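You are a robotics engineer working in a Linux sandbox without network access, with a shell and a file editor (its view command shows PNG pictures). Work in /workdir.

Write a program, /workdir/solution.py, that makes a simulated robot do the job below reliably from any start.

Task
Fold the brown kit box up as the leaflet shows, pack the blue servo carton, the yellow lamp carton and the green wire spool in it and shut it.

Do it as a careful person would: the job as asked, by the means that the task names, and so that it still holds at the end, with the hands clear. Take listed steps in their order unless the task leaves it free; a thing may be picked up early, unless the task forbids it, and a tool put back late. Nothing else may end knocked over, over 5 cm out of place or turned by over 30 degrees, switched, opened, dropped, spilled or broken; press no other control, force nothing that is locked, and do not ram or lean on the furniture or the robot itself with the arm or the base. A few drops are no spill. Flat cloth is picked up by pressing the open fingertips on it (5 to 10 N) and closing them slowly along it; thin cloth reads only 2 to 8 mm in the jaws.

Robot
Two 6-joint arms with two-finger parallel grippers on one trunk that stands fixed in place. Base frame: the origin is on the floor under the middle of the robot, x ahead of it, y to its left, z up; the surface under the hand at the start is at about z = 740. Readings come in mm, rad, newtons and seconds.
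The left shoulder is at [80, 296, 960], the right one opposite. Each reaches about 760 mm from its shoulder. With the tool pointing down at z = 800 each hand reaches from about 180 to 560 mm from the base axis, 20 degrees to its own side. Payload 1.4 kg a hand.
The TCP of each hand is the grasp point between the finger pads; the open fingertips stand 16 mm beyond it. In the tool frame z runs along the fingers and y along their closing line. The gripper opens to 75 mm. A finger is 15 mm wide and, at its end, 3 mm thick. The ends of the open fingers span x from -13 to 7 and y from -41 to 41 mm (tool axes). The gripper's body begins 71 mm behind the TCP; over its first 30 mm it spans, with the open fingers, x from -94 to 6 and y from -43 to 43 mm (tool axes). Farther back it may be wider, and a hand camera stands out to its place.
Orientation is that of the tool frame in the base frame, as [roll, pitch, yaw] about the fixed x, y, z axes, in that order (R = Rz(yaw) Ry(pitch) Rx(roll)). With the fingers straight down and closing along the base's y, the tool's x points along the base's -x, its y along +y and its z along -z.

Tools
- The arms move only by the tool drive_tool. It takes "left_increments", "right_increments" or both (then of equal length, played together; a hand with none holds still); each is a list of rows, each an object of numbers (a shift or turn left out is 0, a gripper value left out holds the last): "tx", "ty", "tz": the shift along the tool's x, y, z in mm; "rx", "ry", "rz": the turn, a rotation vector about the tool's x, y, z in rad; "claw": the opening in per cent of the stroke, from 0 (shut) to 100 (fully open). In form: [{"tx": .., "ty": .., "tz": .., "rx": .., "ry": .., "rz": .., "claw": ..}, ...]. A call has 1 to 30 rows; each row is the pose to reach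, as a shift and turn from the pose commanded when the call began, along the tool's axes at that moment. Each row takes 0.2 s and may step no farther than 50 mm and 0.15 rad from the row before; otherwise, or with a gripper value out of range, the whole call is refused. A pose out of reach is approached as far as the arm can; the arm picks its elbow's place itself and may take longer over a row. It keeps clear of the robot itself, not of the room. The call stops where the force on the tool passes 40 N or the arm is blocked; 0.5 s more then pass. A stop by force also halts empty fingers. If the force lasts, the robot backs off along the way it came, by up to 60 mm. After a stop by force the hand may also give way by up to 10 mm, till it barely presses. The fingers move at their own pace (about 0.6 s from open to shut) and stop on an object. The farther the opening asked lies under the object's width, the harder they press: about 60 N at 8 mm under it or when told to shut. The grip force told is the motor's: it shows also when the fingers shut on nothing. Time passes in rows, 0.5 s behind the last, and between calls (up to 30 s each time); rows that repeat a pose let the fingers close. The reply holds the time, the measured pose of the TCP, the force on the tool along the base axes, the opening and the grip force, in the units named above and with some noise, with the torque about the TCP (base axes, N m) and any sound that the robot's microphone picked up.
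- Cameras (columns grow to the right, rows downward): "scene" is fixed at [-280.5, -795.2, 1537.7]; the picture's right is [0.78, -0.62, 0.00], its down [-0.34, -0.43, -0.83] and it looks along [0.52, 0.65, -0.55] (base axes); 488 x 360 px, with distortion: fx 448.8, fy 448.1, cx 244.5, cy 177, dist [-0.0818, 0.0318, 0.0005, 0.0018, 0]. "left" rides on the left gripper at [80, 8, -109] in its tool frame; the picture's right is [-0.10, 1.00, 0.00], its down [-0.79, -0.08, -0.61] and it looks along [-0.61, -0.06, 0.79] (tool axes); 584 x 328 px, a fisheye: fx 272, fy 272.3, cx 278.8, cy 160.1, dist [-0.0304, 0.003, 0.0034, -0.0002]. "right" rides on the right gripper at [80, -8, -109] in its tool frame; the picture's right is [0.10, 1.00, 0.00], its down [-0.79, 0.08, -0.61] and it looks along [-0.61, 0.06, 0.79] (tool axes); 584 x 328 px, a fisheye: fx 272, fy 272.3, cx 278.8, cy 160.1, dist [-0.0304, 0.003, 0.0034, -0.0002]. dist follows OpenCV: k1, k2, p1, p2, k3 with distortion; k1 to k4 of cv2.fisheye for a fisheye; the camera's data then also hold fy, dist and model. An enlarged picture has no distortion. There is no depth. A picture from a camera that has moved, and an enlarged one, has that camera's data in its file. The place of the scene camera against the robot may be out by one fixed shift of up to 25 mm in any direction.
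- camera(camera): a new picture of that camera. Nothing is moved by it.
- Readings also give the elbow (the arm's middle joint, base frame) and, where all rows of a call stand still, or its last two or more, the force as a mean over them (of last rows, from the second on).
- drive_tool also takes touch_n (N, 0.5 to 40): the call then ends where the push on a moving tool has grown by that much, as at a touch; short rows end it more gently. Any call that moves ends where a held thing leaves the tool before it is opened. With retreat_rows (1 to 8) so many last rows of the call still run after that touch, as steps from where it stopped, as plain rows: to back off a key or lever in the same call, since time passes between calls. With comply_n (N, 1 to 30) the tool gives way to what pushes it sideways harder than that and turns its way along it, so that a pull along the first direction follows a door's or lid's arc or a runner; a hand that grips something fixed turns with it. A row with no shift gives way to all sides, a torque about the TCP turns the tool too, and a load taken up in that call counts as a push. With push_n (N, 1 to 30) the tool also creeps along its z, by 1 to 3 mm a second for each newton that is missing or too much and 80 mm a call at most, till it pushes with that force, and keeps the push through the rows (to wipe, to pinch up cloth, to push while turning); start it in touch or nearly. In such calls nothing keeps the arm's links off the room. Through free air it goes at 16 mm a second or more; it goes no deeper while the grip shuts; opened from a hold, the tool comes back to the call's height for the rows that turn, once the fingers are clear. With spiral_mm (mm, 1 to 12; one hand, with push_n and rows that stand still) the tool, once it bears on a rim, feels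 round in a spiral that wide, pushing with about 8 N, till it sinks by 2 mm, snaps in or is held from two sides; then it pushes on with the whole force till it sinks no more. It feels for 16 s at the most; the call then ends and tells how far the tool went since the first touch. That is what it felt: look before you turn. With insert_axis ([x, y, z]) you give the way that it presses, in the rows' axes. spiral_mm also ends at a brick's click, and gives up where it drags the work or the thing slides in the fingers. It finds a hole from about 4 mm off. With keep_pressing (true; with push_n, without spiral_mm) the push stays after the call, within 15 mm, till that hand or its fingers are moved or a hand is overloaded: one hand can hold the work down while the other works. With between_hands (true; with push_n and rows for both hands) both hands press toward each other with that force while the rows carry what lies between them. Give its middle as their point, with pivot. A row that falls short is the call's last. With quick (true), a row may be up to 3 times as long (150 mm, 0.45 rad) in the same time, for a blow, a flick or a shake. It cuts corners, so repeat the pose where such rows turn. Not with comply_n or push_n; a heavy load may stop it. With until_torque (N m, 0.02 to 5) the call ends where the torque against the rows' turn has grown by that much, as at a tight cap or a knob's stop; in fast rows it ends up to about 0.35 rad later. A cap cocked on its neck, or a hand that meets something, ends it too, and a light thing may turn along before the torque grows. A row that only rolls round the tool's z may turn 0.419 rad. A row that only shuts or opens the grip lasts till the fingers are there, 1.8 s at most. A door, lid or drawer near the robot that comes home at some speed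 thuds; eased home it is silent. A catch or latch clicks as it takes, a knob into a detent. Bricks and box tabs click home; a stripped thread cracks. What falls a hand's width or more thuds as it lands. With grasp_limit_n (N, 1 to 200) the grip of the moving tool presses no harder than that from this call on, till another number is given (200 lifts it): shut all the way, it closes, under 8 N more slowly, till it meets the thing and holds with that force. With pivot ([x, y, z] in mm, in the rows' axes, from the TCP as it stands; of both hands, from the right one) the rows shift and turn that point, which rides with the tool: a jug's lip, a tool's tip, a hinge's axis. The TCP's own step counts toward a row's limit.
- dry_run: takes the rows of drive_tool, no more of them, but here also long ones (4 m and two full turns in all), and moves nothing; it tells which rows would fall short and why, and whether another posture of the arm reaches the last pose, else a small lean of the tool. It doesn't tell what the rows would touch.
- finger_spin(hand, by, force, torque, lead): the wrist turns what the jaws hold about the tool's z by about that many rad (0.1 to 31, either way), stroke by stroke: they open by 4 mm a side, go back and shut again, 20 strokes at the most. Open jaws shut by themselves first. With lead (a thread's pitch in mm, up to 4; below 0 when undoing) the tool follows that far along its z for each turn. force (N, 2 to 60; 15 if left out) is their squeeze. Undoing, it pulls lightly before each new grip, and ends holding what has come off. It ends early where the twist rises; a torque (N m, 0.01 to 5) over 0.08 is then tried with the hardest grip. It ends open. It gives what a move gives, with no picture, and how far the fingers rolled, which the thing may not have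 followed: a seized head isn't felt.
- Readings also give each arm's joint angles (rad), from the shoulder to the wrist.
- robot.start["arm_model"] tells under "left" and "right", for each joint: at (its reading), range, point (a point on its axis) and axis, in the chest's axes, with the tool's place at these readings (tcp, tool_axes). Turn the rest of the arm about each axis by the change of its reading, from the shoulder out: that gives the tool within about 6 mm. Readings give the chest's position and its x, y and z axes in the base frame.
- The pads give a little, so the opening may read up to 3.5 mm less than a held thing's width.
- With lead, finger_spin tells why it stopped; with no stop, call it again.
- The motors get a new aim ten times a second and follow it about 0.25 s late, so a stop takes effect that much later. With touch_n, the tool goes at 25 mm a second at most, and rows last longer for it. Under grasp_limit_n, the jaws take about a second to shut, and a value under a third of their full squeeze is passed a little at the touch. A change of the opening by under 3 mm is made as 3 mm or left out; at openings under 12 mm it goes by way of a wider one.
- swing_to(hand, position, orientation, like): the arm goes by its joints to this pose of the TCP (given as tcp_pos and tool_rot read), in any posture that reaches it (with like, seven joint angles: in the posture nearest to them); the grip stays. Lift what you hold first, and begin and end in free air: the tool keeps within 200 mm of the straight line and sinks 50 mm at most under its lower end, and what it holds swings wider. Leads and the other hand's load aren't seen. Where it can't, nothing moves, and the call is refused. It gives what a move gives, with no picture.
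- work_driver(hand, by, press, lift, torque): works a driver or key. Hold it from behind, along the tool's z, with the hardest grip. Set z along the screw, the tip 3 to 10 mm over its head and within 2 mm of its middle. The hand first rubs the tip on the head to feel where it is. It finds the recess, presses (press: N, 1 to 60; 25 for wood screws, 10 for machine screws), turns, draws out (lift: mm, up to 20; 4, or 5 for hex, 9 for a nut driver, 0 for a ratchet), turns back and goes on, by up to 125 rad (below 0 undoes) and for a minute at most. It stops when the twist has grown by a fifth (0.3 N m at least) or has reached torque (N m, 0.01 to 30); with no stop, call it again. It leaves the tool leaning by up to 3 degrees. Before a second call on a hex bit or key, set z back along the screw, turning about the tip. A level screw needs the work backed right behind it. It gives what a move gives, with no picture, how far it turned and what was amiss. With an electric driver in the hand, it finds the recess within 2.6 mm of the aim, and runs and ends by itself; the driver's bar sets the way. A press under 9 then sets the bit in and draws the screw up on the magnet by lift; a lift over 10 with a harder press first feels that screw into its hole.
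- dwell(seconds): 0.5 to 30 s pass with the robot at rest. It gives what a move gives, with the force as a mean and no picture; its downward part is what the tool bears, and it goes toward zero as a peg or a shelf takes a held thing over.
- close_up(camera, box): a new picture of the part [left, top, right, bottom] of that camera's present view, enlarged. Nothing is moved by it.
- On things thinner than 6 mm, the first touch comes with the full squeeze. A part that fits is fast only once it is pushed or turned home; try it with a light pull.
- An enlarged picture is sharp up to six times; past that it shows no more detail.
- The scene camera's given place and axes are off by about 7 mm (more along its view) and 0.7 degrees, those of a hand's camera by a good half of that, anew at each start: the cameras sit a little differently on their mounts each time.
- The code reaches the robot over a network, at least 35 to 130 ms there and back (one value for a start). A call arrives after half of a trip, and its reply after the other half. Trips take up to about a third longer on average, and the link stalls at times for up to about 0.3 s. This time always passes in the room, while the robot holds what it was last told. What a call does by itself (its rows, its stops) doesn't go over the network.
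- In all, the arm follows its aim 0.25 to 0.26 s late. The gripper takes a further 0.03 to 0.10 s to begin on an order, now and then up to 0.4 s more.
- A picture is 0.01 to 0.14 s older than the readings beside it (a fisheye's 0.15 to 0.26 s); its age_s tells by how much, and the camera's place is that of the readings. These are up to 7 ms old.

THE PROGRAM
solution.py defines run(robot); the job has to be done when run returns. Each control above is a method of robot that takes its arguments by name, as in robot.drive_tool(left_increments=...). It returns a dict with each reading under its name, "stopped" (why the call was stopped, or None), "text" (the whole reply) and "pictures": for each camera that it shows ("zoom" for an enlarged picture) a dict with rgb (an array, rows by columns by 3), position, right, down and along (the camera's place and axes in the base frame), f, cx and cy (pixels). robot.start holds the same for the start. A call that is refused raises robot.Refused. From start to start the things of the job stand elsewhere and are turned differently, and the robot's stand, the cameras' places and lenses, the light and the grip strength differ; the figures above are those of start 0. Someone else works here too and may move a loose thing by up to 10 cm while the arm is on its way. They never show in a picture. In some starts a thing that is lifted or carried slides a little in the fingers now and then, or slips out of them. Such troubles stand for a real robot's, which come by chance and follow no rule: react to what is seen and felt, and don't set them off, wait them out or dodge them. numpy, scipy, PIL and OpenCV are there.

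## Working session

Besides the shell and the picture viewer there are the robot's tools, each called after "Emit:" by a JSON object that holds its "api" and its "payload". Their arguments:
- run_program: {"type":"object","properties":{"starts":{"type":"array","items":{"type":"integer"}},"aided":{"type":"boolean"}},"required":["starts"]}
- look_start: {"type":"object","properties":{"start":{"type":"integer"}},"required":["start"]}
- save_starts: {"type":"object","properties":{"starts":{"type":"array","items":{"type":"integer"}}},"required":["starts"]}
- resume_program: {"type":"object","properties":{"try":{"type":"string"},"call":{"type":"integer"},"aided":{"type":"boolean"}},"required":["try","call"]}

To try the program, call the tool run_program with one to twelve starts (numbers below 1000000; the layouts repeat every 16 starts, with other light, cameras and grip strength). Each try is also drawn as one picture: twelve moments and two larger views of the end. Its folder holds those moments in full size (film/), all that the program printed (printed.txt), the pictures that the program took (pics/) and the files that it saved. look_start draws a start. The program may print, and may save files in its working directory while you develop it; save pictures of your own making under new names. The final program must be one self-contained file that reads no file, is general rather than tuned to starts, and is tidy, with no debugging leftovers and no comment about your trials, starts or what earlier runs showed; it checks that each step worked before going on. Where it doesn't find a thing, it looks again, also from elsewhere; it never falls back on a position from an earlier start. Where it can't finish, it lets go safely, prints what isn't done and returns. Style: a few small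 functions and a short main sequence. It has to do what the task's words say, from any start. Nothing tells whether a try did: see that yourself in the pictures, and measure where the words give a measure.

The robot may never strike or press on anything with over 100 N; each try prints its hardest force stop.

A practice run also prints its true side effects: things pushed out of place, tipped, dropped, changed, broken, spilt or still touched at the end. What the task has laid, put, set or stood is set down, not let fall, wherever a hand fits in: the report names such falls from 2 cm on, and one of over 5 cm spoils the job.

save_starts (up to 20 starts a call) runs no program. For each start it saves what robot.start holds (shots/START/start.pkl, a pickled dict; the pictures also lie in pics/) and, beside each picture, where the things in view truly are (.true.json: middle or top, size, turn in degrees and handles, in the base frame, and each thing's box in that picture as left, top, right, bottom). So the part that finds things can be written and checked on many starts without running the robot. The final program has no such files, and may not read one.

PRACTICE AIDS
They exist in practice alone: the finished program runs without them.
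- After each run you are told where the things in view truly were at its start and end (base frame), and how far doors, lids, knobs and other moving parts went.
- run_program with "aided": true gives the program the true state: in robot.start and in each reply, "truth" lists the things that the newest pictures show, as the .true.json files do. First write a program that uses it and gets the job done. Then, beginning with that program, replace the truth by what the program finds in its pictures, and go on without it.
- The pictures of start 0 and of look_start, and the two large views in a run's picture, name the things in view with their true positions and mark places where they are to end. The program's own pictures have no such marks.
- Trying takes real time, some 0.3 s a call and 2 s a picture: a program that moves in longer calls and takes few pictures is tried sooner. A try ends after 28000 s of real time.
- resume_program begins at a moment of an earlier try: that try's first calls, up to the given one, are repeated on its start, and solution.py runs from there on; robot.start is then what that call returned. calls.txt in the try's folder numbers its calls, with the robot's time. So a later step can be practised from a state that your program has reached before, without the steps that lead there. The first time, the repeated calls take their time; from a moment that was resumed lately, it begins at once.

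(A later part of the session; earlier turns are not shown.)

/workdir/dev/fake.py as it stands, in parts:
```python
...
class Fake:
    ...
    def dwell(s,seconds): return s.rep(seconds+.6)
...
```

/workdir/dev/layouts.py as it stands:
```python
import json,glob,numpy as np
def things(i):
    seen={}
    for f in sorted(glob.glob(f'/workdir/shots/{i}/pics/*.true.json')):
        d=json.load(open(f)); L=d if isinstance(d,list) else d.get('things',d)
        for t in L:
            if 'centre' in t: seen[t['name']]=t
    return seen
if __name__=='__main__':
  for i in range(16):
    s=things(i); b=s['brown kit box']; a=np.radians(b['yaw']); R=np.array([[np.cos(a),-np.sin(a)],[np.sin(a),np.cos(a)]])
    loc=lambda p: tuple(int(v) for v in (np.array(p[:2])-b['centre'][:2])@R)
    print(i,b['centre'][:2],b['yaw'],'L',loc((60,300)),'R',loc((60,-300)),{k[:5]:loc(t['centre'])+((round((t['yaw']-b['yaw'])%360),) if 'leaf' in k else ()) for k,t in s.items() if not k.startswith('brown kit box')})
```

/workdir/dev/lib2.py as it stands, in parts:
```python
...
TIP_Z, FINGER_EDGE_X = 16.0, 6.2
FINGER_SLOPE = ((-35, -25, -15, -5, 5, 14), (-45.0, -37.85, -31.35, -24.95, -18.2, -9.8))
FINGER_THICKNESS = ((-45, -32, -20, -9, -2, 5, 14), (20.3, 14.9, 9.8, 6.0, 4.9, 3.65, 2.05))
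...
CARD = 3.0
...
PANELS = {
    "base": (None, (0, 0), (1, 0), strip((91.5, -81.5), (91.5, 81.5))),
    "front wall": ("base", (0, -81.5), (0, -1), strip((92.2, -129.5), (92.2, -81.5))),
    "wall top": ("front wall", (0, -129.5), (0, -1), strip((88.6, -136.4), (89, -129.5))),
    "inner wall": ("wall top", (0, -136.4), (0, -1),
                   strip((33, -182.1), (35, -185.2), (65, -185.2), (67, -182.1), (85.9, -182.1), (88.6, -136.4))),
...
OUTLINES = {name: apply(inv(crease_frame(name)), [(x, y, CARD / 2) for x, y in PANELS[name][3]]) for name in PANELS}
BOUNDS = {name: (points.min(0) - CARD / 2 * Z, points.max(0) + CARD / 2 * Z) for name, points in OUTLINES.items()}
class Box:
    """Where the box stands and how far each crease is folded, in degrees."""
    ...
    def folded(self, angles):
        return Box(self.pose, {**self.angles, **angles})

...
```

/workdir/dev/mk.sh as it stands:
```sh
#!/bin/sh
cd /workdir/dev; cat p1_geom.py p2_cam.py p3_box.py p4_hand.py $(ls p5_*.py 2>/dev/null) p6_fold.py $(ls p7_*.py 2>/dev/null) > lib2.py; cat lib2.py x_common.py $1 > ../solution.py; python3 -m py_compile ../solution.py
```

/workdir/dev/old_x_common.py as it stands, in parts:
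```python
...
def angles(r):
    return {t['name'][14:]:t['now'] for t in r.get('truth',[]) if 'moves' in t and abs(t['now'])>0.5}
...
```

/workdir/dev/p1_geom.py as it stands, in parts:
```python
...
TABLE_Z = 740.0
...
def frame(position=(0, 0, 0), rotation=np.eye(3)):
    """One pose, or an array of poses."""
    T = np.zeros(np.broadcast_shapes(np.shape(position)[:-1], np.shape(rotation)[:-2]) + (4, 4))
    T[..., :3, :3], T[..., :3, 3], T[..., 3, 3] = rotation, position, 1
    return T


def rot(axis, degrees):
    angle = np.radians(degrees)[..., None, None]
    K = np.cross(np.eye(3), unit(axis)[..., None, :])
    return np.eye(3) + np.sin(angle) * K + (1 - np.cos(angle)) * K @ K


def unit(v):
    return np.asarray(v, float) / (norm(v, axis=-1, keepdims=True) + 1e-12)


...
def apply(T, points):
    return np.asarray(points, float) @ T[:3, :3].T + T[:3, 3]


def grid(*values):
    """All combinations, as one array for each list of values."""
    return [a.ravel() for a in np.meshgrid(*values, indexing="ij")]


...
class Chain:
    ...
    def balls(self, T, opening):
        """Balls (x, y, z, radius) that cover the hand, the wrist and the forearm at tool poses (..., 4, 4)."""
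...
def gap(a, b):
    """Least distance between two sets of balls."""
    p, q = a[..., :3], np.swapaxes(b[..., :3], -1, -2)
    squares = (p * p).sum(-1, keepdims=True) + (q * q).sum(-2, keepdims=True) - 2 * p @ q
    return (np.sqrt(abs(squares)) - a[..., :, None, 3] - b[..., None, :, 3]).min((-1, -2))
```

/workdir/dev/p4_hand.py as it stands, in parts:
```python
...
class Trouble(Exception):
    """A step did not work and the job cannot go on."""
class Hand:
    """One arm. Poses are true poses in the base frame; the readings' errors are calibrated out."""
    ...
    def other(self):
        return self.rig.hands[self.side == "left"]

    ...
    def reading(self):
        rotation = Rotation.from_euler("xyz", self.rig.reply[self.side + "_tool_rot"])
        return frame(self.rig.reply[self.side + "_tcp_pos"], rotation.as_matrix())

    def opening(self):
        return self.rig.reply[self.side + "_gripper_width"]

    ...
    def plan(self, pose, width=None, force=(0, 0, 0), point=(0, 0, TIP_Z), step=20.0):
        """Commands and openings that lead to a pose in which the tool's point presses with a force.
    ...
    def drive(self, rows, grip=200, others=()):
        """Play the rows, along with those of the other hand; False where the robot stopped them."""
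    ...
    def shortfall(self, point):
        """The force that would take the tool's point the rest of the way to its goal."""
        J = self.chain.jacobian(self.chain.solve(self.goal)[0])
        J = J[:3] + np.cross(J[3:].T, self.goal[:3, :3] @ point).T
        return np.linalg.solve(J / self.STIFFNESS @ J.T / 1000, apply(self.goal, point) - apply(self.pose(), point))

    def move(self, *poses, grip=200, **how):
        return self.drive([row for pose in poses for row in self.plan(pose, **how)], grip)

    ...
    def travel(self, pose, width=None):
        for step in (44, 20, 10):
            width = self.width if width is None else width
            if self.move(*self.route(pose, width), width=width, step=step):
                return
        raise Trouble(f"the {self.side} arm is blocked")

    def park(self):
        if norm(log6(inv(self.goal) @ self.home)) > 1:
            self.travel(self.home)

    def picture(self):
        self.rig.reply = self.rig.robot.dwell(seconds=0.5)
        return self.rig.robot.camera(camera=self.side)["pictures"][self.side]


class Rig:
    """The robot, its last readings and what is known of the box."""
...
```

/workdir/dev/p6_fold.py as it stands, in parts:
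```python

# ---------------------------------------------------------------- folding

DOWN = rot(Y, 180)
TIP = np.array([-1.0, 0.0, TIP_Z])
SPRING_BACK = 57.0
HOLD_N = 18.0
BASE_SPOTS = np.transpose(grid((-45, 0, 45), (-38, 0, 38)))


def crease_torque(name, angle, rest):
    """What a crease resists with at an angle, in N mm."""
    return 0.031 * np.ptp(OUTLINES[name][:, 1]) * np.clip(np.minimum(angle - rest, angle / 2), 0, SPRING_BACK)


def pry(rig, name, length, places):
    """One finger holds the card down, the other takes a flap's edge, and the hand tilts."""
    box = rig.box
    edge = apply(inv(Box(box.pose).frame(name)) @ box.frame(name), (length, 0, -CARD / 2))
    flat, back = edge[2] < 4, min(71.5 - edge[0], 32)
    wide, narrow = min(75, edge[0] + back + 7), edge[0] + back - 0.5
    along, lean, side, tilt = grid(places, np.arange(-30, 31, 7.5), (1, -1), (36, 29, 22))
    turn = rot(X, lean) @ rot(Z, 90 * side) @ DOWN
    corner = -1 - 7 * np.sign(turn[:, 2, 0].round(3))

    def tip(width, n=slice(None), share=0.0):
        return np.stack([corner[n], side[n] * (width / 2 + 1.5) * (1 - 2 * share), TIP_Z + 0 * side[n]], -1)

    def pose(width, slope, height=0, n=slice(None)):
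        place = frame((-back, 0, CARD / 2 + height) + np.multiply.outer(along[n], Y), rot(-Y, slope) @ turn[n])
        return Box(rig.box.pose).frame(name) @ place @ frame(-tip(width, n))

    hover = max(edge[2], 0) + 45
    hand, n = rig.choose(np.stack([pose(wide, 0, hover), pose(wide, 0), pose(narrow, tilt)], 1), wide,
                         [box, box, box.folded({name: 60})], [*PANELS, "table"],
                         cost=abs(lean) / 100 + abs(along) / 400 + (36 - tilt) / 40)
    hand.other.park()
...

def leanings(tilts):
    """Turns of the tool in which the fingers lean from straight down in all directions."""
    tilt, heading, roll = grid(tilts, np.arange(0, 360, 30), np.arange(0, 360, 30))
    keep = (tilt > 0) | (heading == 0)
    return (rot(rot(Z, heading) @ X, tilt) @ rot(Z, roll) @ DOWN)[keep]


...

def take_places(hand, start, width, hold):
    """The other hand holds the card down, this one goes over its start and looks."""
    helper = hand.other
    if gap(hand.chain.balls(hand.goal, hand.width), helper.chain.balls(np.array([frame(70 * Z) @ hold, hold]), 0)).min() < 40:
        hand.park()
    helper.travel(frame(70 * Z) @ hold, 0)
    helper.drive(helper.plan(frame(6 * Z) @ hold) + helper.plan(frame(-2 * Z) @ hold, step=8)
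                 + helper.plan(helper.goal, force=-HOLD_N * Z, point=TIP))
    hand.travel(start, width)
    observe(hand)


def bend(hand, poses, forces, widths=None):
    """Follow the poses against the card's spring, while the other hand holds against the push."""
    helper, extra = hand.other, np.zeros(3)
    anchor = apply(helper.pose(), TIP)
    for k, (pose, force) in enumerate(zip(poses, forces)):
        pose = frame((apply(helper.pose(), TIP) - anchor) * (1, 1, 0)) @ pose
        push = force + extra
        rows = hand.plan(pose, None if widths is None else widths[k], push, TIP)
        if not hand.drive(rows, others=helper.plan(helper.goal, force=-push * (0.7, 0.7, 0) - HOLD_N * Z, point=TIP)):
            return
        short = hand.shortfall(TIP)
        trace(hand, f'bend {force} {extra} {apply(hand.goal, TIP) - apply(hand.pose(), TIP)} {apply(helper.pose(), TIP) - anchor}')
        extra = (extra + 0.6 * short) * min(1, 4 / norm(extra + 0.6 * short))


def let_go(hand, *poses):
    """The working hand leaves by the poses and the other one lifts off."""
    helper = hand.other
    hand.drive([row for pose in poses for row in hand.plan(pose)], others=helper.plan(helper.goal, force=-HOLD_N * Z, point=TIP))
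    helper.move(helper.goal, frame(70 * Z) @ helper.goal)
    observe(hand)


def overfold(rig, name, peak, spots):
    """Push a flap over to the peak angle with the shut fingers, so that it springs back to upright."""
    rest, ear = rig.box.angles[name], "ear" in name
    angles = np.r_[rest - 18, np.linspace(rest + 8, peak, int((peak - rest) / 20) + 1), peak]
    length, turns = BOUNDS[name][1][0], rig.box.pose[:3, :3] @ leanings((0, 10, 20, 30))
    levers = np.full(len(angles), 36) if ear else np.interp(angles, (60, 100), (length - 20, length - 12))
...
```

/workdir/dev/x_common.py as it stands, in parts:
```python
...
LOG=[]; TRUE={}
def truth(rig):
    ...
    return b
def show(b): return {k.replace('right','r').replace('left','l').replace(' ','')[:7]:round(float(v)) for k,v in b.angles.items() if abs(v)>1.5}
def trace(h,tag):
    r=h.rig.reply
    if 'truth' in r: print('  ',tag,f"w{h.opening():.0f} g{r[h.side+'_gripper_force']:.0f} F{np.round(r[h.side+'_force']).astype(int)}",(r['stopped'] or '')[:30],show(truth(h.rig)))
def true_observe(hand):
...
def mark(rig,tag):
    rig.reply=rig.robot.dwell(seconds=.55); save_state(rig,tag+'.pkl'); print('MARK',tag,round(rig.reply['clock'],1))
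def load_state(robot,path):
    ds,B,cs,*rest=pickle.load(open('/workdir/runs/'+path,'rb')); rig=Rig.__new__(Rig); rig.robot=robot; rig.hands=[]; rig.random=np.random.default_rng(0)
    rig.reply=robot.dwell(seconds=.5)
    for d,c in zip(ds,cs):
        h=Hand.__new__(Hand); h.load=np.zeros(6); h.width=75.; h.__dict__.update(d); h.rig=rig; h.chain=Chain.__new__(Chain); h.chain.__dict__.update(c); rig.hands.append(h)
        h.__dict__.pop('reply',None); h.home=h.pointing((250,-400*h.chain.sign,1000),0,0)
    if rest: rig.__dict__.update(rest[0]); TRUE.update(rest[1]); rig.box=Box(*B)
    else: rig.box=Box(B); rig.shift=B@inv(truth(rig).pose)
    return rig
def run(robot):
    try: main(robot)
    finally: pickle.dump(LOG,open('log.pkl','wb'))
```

```bash
cd /workdir; cut -c1-170 runs/027_start2/printed.txt | head -32; ls runs/027_start2/film
```

```text
   squeezed w69 g10 F[-2  1 19]  {}
   tilted w34 g0 F[ 2  1 17]  {'rside': 3}
right side right along -20 lean 0.0 side -1 tilt 29 -> 2.6
   squeezed w69 g11 F[-1  1 20]  {'rside': 3}
   tilted w56 g0 F[ 1  1 23]  {'rside': 30}
right side right along -40 lean 0.0 side -1 tilt 29 -> 15.1
   squeezed w62 g9 F[-2  1 21]  {'rside': 17}
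   tilted w50 g4 F[-1  0 18]  {'rside': 52}
right side right along -40 lean 0.0 side -1 tilt 29 -> 23.7
   squeezed w63 g9 F[ 0  2 20]  {'rside': 25}
   tilted w45 g3 F[-2 -2 17]  {'rside': 61}
right side right along -20 lean 0.0 side -1 tilt 29 -> 27.6
   squeezed w66 g9 F[ 0  0 19]  {'rside': 29}
   tilted w48 g4 F[-2 -1 17]  {'rside': 73}
right side right along 0 lean 0.0 side -1 tilt 29 -> 34.7
   squeezed w63 g4 F[ 1  1 18]  {'rside': 42}
   tilted w24 g3 F[-1  0 16]  {'rside': 114}
right side right along 0 lean 0.0 side -1 tilt 29 -> 55.8
   bend [0.7 0.2 0.4] [0. 0. 0.] [-1.3  0.3 -1.1] [ 0.3 -0.3 -0.1] w0 g38 F[ 2 -6 -1]  {'rside': 63}
   bend [2.8 0.7 0.3] [-0.1 -0.  -0.2] [-5.6 -2.8  2.9] [ 0.   0.3 -0.1] w0 g37 F[-4  2 -1]  {'rside': 89}
   bend [ 6.3  1.6 -1.8] [-0.8 -0.1  0.6] [-7.5 -4.7  3.9] [-1.3  0.1 -0.7] w0 g37 F[-7  2  1]  {'rside': 116}
   bend [ 6.   1.5 -4.5] [-1.7 -0.2  1.5] [-11.3  -5.7  -0.7] [-1.6 -0.2 -0.8] w0 g37 F[-4  1  2]  {'rside': 135}
   bend [ 4.1  1.  -6.5] [-2.8 -0.6  1.7] [-0.9 -2.6 -8.8] [ 0.2 -0.  -0.2] w0 g37 F[ 0 -3  7]  {'rside': 138, 'rfronte': -5, 'rbackea': -5}
   bend [ 4.1  1.  -6.5] [-2.4 -1.3 -0.2] [ 0.3 -2.6 -6.6] [ 0.   0.9 -0.1] w0 g37 F[-3  2  9]  {'rside': 140, 'rfronte': -10, 'rbackea': -10}
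right side left peak 147.0 [[-0.87, -0.49, -0.09], [-0.0, 0.17, -0.98]] hold [-45.  38.   5.] -> 75.8
   bend [0.8 0.2 0.1] [0. 0. 0.] [-1.5 -2.2  4.5] [0.2 0.3 0.2] w0 g37 F[ 1 -3 -2]  {'rside': 82}
   bend [ 3.4  0.9 -0.8] [-0.5  0.2  1. ] [-3.2 -3.9  3.4] [-0.2  0.4 -0. ] w0 g38 F[-3  2 -1]  {'rside': 107}
   bend [ 5.1  1.3 -3.2] [-1.   0.1  1.7] [-10.   -5.2  -0.3] [-1.5  0.  -0.4] w0 g38 F[-2 -2  0]  {'rside': 131}
   bend [ 4.8  1.2 -5.9] [-2.1 -0.2  2. ] [-3.2 -4.  -3.9] [-0.2 -0.4  0. ] w0 g37 F[-3  0  5]  {'rside': 136, 'rfronte': -3, 'rbackea': -3}
   bend [ 2.7  0.7 -7.2] [-2.1 -0.8  1.1] [  4.4  -1.9 -11.6] [-0.   0.1 -0.3] w0 g37 F[-5  3 12]  {'rside': 141, 'rfronte': -12, 'rbackea': -12}
   bend [ 2.7  0.7 -7.2] [-0.6 -2.  -2. ] [  3.1  -1.4 -10.9] [-0.4  1.7 -0. ] w0 g37 F[-5  4 12]  {'rside': 144, 'rfronte': -20, 'rbackea': -20}
right side left peak 159.0 [[-0.52, -0.84, -0.17], [-0.17, 0.3, -0.94]] hold [-0. 38.  5.] -> 81.4
00_42s.png
01_61s.png
02_72s.png
03_90s.png
04_101s.png
05_114s.png
06_131s.png
07_149s.png
08_175s.png
09_209s.png
10_235s.png
11_250s.png
```

View /workdir/runs/027_start2/film.png

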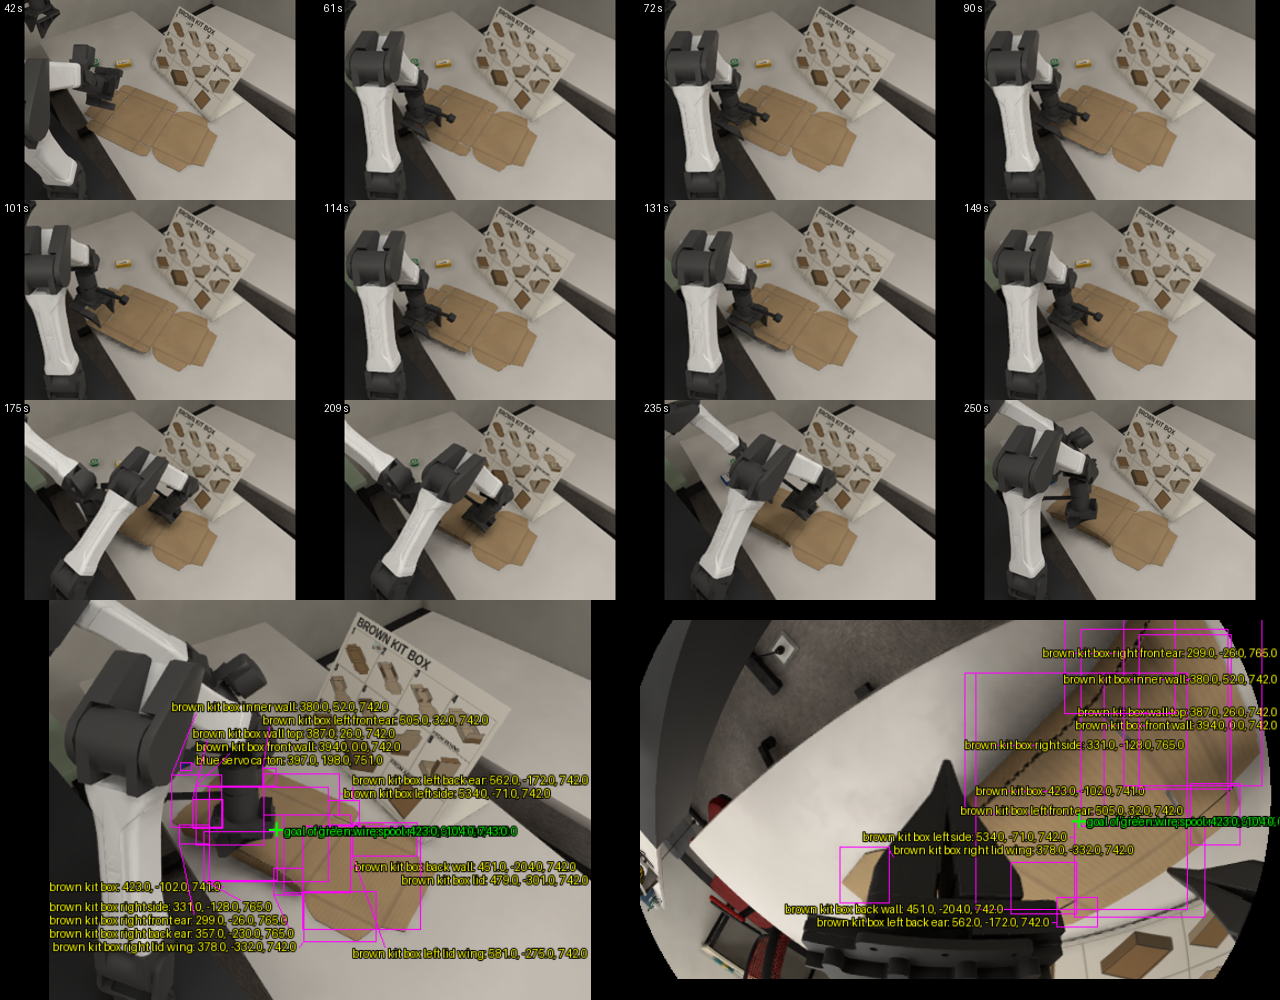

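```bash
cd /workdir/dev; cp p6_fold.py old_p6_pry.py
python3 - <<'EOF'
s=open('p6_fold.py').read()
team=s[s.index('def leanings'):s.index('def take_places')]
s='''

# ---------------------------------------------------------------- folding

DOWN = rot(Y, 180)
TIP = np.array([-1.0, 0.0, TIP_Z])
SPRING_BACK = 60.0
HOLD_N = 18.0
BASE_SPOTS = np.transpose(grid((-45, 0, 45), (-38, 0, 38)))


def crease_torque(name, angle, rest):
    """What a crease resists with at an angle, in N mm."""
    return 0.025 * np.ptp(OUTLINES[name][:, 1]) * np.clip(np.minimum(angle - rest, angle / 2 + 3), 0, SPRING_BACK)


def finger_points():
    """Points on the shut fingers' edges, in the tool frame."""
    z = np.arange(TIP_Z, -45, -1.5)
    x, y = np.interp(z, *FINGER_SLOPE) + 1.8 * (z > 15), 0.95 + np.interp(z, *FINGER_THICKNESS)
    return np.vstack([np.c_[a + 0 * z, s * b, z] for a, b in ((FINGER_EDGE_X, y), (x, y / 2 + 1.5)) for s in (1, -1)])


def touching(box, name, spot, way, turns):
    """Poses with these turns in which the shut fingers, their tip led along a way through a spot, first touch a panel."""
    panel, points = box.frame(name), (finger_points() - TIP) @ np.swapaxes(turns, -1, -2)
    tip = spot - 45 * way - np.multiply.outer(points[..., 2].min(-1) * (abs(way[2]) < 0.1), Z)
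    local, pace = apply(inv(panel), tip[..., None, :] + points), way @ panel[:3, :3] + 1e-9
    a, b = ((bound - local) / pace for bound in BOUNDS[name])
    enter, leave = np.minimum(a, b).max(-1), np.maximum(a, b).min(-1)
    run = np.where(enter < leave, enter, 45).min(-1)
    return frame(tip + np.multiply.outer(run, way), turns) @ frame(-TIP)


'''+team+'''def take_places(hand, start, width, hold):
    """The other hand holds the card down, this one goes over its start and looks."""
    helper = hand.other
    if gap(hand.chain.balls(hand.goal, hand.width), helper.chain.balls(np.array([frame(70 * Z) @ hold, hold]), 0)).min() < 40:
        hand.park()
    helper.travel(frame(70 * Z) @ hold, 0)
    helper.drive(helper.plan(frame(6 * Z) @ hold) + helper.plan(frame(-2 * Z) @ hold, step=8)
                 + helper.plan(helper.goal, force=-HOLD_N * Z, point=TIP))
    hand.travel(start, width)
    observe(hand)


def bend(hand, poses, forces, widths):
    """Follow the poses against the card's spring, while the other hand holds against the push. Gives the poses reached."""
    helper, extra = hand.other, np.zeros(3)
    anchor = apply(helper.pose(), TIP)
    for k, (pose, force, width) in enumerate(zip(poses, forces, widths)):
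        pose = frame((apply(helper.pose(), TIP) - anchor) * (1, 1, 0)) @ pose
        push = force + extra
        rows = hand.plan(pose, width, push, TIP, step=12)
        if not hand.drive(rows, others=helper.plan(helper.goal, force=-push * (0.7, 0.7, 0) - HOLD_N * Z, point=TIP)):
            return k
        lag = apply(hand.goal, TIP) - apply(hand.pose(), TIP)
        trace(hand, f'{force @ rig_axes(hand)} {extra @ rig_axes(hand)} lag{lag @ rig_axes(hand)} {(apply(helper.pose(), TIP) - anchor) @ rig_axes(hand)}')
        if lag @ unit(force) < -15:
            return k
        extra = extra + 0.5 * hand.shortfall(TIP) * (force[2] > -2 or k > 2)
        extra *= min(1, 3 / (norm(extra) + 1e-9))
    return len(poses)


def push(rig, stages, turns, cost, touched, spots, keep=0, wait=0):
    """Push a panel through stages (box, poses for each turn, force) while the other hand holds the card down.

    The hand comes down at the first stage, and leaves upward after going back to the stage numbered keep."""
    boxes, poses, forces = zip(*stages)
    paths = np.stack([frame(55 * Z) @ poses[0], *poses], 1)
    hand, n, hold = team(rig, paths, 0, [boxes[0], *boxes], [*touched, "base", "table"], cost, spots)
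    planned = rig.box.pose
    take_places(hand, paths[n, 0], 0, hold)
    path = rig.box.pose @ inv(planned) @ paths[n]
    hand.move(path[0], frame(8 * Z) @ path[1])
    reached = bend(hand, path[1:], forces, [0] * len(forces))
    if wait and reached == len(forces):
        rig.reply = rig.robot.dwell(seconds=wait)
    back = [hand.pose(), *path[1:][keep:reached][-2::-1]]
    hand.drive([row for pose in (*back, frame(60 * Z) @ back[-1]) for row in hand.plan(pose)],
               others=hand.other.plan(hand.other.goal, force=-HOLD_N * Z, point=TIP))
    hand.other.move(hand.other.goal, frame(70 * Z) @ hand.other.goal)
    observe(hand)
    print(touched[0], hand.side, (inv(rig.box.pose) @ path[1])[:3, [0, 2]].T.round(2).tolist(), 'hold', apply(inv(rig.box.pose) @ hold, TIP), '->', show(rig.box))


def lean_of(turns):
    return np.arccos(-turns[:, 2, 2].clip(-1, 1))


def sweep_flap(rig, name, peak, spots):
    """Raise a flap off the table by its edge, and push it on to the peak angle."""
    box, rest, length = rig.box, rig.box.angles[name], BOUNDS[name][1][0]
    inward, along = -box.frame(name, 0)[:3, 0], 0
    edge = lambda angle: apply(box.frame(name, angle), (length, along, -CARD / 2))
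    depth = min(edge(rest)[2] - TABLE_Z, 16)
    lean, ramp, roll = grid(np.arange(-32, 33, 8), (-4, 2, 8, 14) if rest < 8 else np.arange(-16, 31, 6), (90, 270) if rest < 25 else np.arange(0, 360, 30))
    turns = box.frame(name, 0)[:3, :3] @ rot(X, lean) @ rot(Y, ramp) @ rot(Z, roll) @ DOWN
    first = touching(box, name, edge(rest) - depth * Z, inward, turns)
    floor = -2.5 * Z * (depth < 16)
    stages = [(box, frame(-9 * inward) @ first, floor), (box, first, floor + 7 * inward * (rest < 40))]
    for angle in np.linspace(rest, peak, int((peak - rest) / 17) + 2)[1:]:
        state, (radial, _, normal) = box.folded({name: angle}), box.frame(name, angle)[:3, :3].T
        lever = length - np.interp(angle, (55, 90), (depth, 12))
        if angle <= 55 and rest < 8:
            poses = frame(edge(angle) - edge(rest)) @ first
        elif angle < 90:
            poses = touching(state, name, edge(angle) - (length - lever) * Z, inward, turns)
        else:
            poses = touching(state, name, apply(state.frame(name), (lever, along, 0)), normal, turns)
        grip = 7 if rest < 8 else np.interp(angle, (25, 80), (6, 0))
        stages.append((state, poses, normal * crease_torque(name, angle, rest) / (length if angle < 90 else lever) - grip * radial))
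    if peak > 135:
        stages.append((state, poses, unit(normal - Z) * 15))
    cost = abs(lean) / 80 + np.maximum(50 - rest - ramp, 0) / 60 + abs(ramp) / 150
    push(rig, stages, turns, cost, [name, PANELS[name][0]], spots, keep=np.argmax([state.angles[name] > peak - 80 for state, *_ in stages]) if peak > 90 else 99, wait=3 * (peak > 135))


def sweep_ear(rig, name, peak):
    box, rest = rig.box, rig.box.angles[name]
    turns, stages = box.pose[:3, :3] @ leanings((0, 10, 20, 30)), []
    for angle in (rest - 20, *np.linspace(rest + 15, peak, int((peak - rest) / 25) + 1), peak):
        panel = box.frame(name, angle)
        poses = touching(box.folded({name: angle}), name, apply(panel, (36, 0, 0)) - 3 * Z, panel[:3, 2], turns)
        stages.append((box.folded({name: max(angle, rest)}), poses, panel[:3, 2] * crease_torque(name, angle, rest) / 36))
    push(rig, stages, turns, lean_of(turns) / 2, [name, PANELS[name][0]], BASE_SPOTS, keep=np.argmax([state.angles[name] > 55 for state, *_ in stages]))


def fold_up(rig, name, least, spots):
    """Fold a flap so far that it springs back to upright."""
    for _ in range(6):
        if rig.box.angles[name] >= least:
            return
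        if "ear" in name:
            sweep_ear(rig, name, 90 + SPRING_BACK)
        else:
            sweep_flap(rig, name, 50 if rig.box.angles[name] < 8 else 85 + SPRING_BACK, spots)
    raise Trouble(f"the {name} does not stay folded")
'''
open('p6_fold.py','w').write(s)
s=open('x_common.py').read()
s=s.replace("def trace(h,tag):","def rig_axes(h): return h.rig.box.pose[:3,:3]\ndef trace(h,tag):")
s=s.replace('''f"w{h.opening():.0f} g{r[h.side+'_gripper_force']:.0f} F{np.round(r[h.side+'_force']).astype(int)}",(r['stopped'] or '')[:30],show(truth(h.rig)))''','''f"w{h.opening():.0f}"*(h.opening()>1),(r['stopped'] or '')[:30],' '.join(f'{k}{v}' for k,v in show(truth(h.rig)).items() if abs(v-h.rig.box.angles[SHORT[k]])>1.5))''')
s=s.replace("def show(b): return {k.replace('right','r').replace('left','l').replace(' ','')[:7]:round(float(v)) for k,v in b.angles.items() if abs(v)>1.5}","SHORT={''.join(w[0] for w in k.split()):k for k in PANELS}\ndef show(b): return {s:round(float(b.angles[k])) for s,k in SHORT.items() if abs(b.angles[k])>1.5}")
s=s.replace("    return rig\ndef run(robot):","    RIG[:]=[rig]; return rig\nRIG=[]\ndef run(robot):")
s=s.replace("    finally: pickle.dump(LOG,open('log.pkl','wb'))","    except Trouble as e: print('TROUBLE',e)\n    finally:\n        pickle.dump(LOG,open('log.pkl','wb'))\n        if RIG: mark(RIG[0],'end')")
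open('x_common.py','w').write(s)
EOF
cat > x11.py <<'EOF'
def main(robot):
    rig=load_state(robot,'010_start2/state.pkl')
    fold_up(rig,'right side',78,BASE_SPOTS); mark(rig,'side1')
    fold_up(rig,'left side',78,BASE_SPOTS); mark(rig,'side2')
    sweep_ear(rig,'right front ear',150); mark(rig,'ear1')
EOF
./mk.sh x11.py; cat > t3.py <<'EOF'
from fake import *
import time
from layouts import things
globals().update({k:v for k,v in vars(S).items() if not k.startswith('__')})
S.observe=lambda h: h.picture()
S.Hand.pose=lambda h,reading=None: getattr(h,'goal',h.reading())
rb=Fake(2); rig=S.Rig(rb); b=things(2)['brown kit box']; rig.box=S.Box(S.frame([*b['centre'][:2],740],S.rot(S.Z,b['yaw'])))
print(len(SHORT),len(PANELS))
ob=S.bend
def bend(hand,poses,forces,widths):
    print(np.c_[apply(inv(rig.box.pose),[apply(p,TIP) for p in poses]),np.array(forces)@rig.box.pose[:3,:3]].T); return ob(hand,poses,forces,widths)
S.bend=bend
for name in ('right side','left side','right front ear'):
    t0=time.time()
    if 'side' in name: sweep_flap(rig,name,50,BASE_SPOTS); rig.box.angles[name]=22; sweep_flap(rig,name,145,BASE_SPOTS)
    else: sweep_ear(rig,name,150)
    rig.box.angles[name]=85; print(round(rb.t),round(time.time()-t0,1))
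EOF
OMP_NUM_THREADS=1 python3 t3.py
```

```text
15 15
[[151.4 142.4 140.8 135.3 126.4]
 [ -0.   -0.   -0.   -0.   -0. ]
 [  2.7   2.7  16.5  29.3  40. ]
 [  0.   -7.   -7.   -6.7  -6.3]
 [  0.    0.    0.   -0.   -0. ]
 [ -2.5  -2.5  -1.1  -2.5  -3.9]]
right side left [[-0.0, -0.96, -0.28], [-0.24, 0.27, -0.93]] hold [-45.  38.   5.] -> {}
[[145.7 136.7 130.6 121.7 111.3 100.5  90.3  80.8  71.9  64.3  64.3]
 [ -0.   -0.   -0.    0.    0.   -0.   -0.    0.   -0.   -0.   -0. ]
 [  5.1   5.1  16.4  25.8  34.   39.2  37.8  36.2  32.   25.4  25.4]
 [  0.   -7.   -4.5  -3.7  -3.3  -3.6  -5.6  -6.   -5.   -3.7  -4.5]
 [  0.    0.   -0.    0.   -0.   -0.   -0.   -0.    0.   -0.   -0. ]
 [  0.    0.   -1.8  -0.9  -0.1   0.4  -0.9  -2.7  -4.2  -5.4 -14.3]]
right side left [[-0.0, -0.96, -0.28], [-0.34, 0.26, -0.9]] hold [-45.  38.   5.] -> {'rs': 22}
66 5.1
[[-151.9 -142.9 -141.3 -135.8 -126.9]
 [   0.     0.     0.     0.     0. ]
 [   4.     4.    17.8   30.6   41.3]
 [   0.     7.     7.     6.7    6.3]
 [   0.    -0.    -0.     0.     0. ]
 [  -2.5   -2.5   -1.1   -2.5   -3.9]]
left side left [[0.0, -0.85, -0.53], [-0.07, 0.53, -0.85]] hold [45.  0.  5.] -> {'rs': 85}
[[-156.  -147.  -140.7 -131.7 -119.7 -107.   -93.6  -80.8  -71.8  -64.2  -64.2]
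 [  -0.    -0.    -0.     0.    -0.     0.     0.     0.     0.     0.     0. ]
 [   2.9    2.9   14.3   23.6   31.8   37.1   38.3   36.2   31.9   25.3   25.3]
 [   0.     7.     4.5    3.7    3.3    3.6    5.6    6.     5.     3.7    4.5]
 [   0.    -0.     0.    -0.     0.     0.     0.     0.    -0.     0.     0. ]
 [   0.     0.    -1.8   -0.9   -0.1    0.4   -0.9   -2.7   -4.2   -5.4  -14.3]]
left side right [[0.0, -1.0, -0.0], [-0.28, 0.0, -0.96]] hold [  0. -38.   5.] -> {'rs': 85, 'ls': 22}
136 1.8
[[ 116.8   97.3   81.6   67.4   60.1   53.3   49.9   54.2   54.2]
 [-108.2 -116.7 -114.5 -104.7  -98.6  -90.4  -76.5  -59.7  -59.7]
 [  20.9   22.6   24.    25.2   25.8   26.4   26.7   26.4   26.4]
 [   0.    -0.3   -0.5   -0.5   -0.2    0.4    1.1    1.5    1.5]
 [   0.     0.1    0.4    0.8    1.3    1.6    1.4    0.9    0.9]
 [   0.     0.     0.     0.     0.    -0.    -0.1   -0.1   -0.1]]
right front ear left [[-0.87, -0.5, -0.0], [0.0, 0.0, -1.0]] hold [45. 38.  5.] -> {'rs': 85, 'ls': 85}
164 2.2
```

```bash
cd /workdir; ls; ls dev; wc -l dev/p*.py dev/x_common.py dev/x11.py solution.py
```

```text
__pycache__
an1.py
dev
geo0.py
mont.py
pics
rect0.py
runs
shots
solution.py
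start0
v
an10.py
an11.py
an2.py
an3.py
an4.py
an5.py
an6.py
an7.py
an8.py
an9.py
build.sh
cal0.pkl
call.sh
fake.py
layouts.py
lib.py
lib2.py
mk.sh
old_p4_hand.py
old_p6_pry.py
old_x_common.py
outline.pkl
p1_geom.py
p2_cam.py
p3_box.py
p3_tmp.py
p4_hand.py
p6_fold.py
t1.py
t2.py
t3.py
t4.py
vis0.py
x1.py
x10.py
x11.py
x2.py
x3.py
x4.py
x5.py
x6.py
x7.py
x8.py
x9.py
x_common.py
  161 dev/p1_geom.py
  107 dev/p2_cam.py
   66 dev/p3_box.py
   30 dev/p3_tmp.py
  189 dev/p4_hand.py
  167 dev/p6_fold.py
   49 dev/x_common.py
    5 dev/x11.py
  744 solution.py
 1518 total
```

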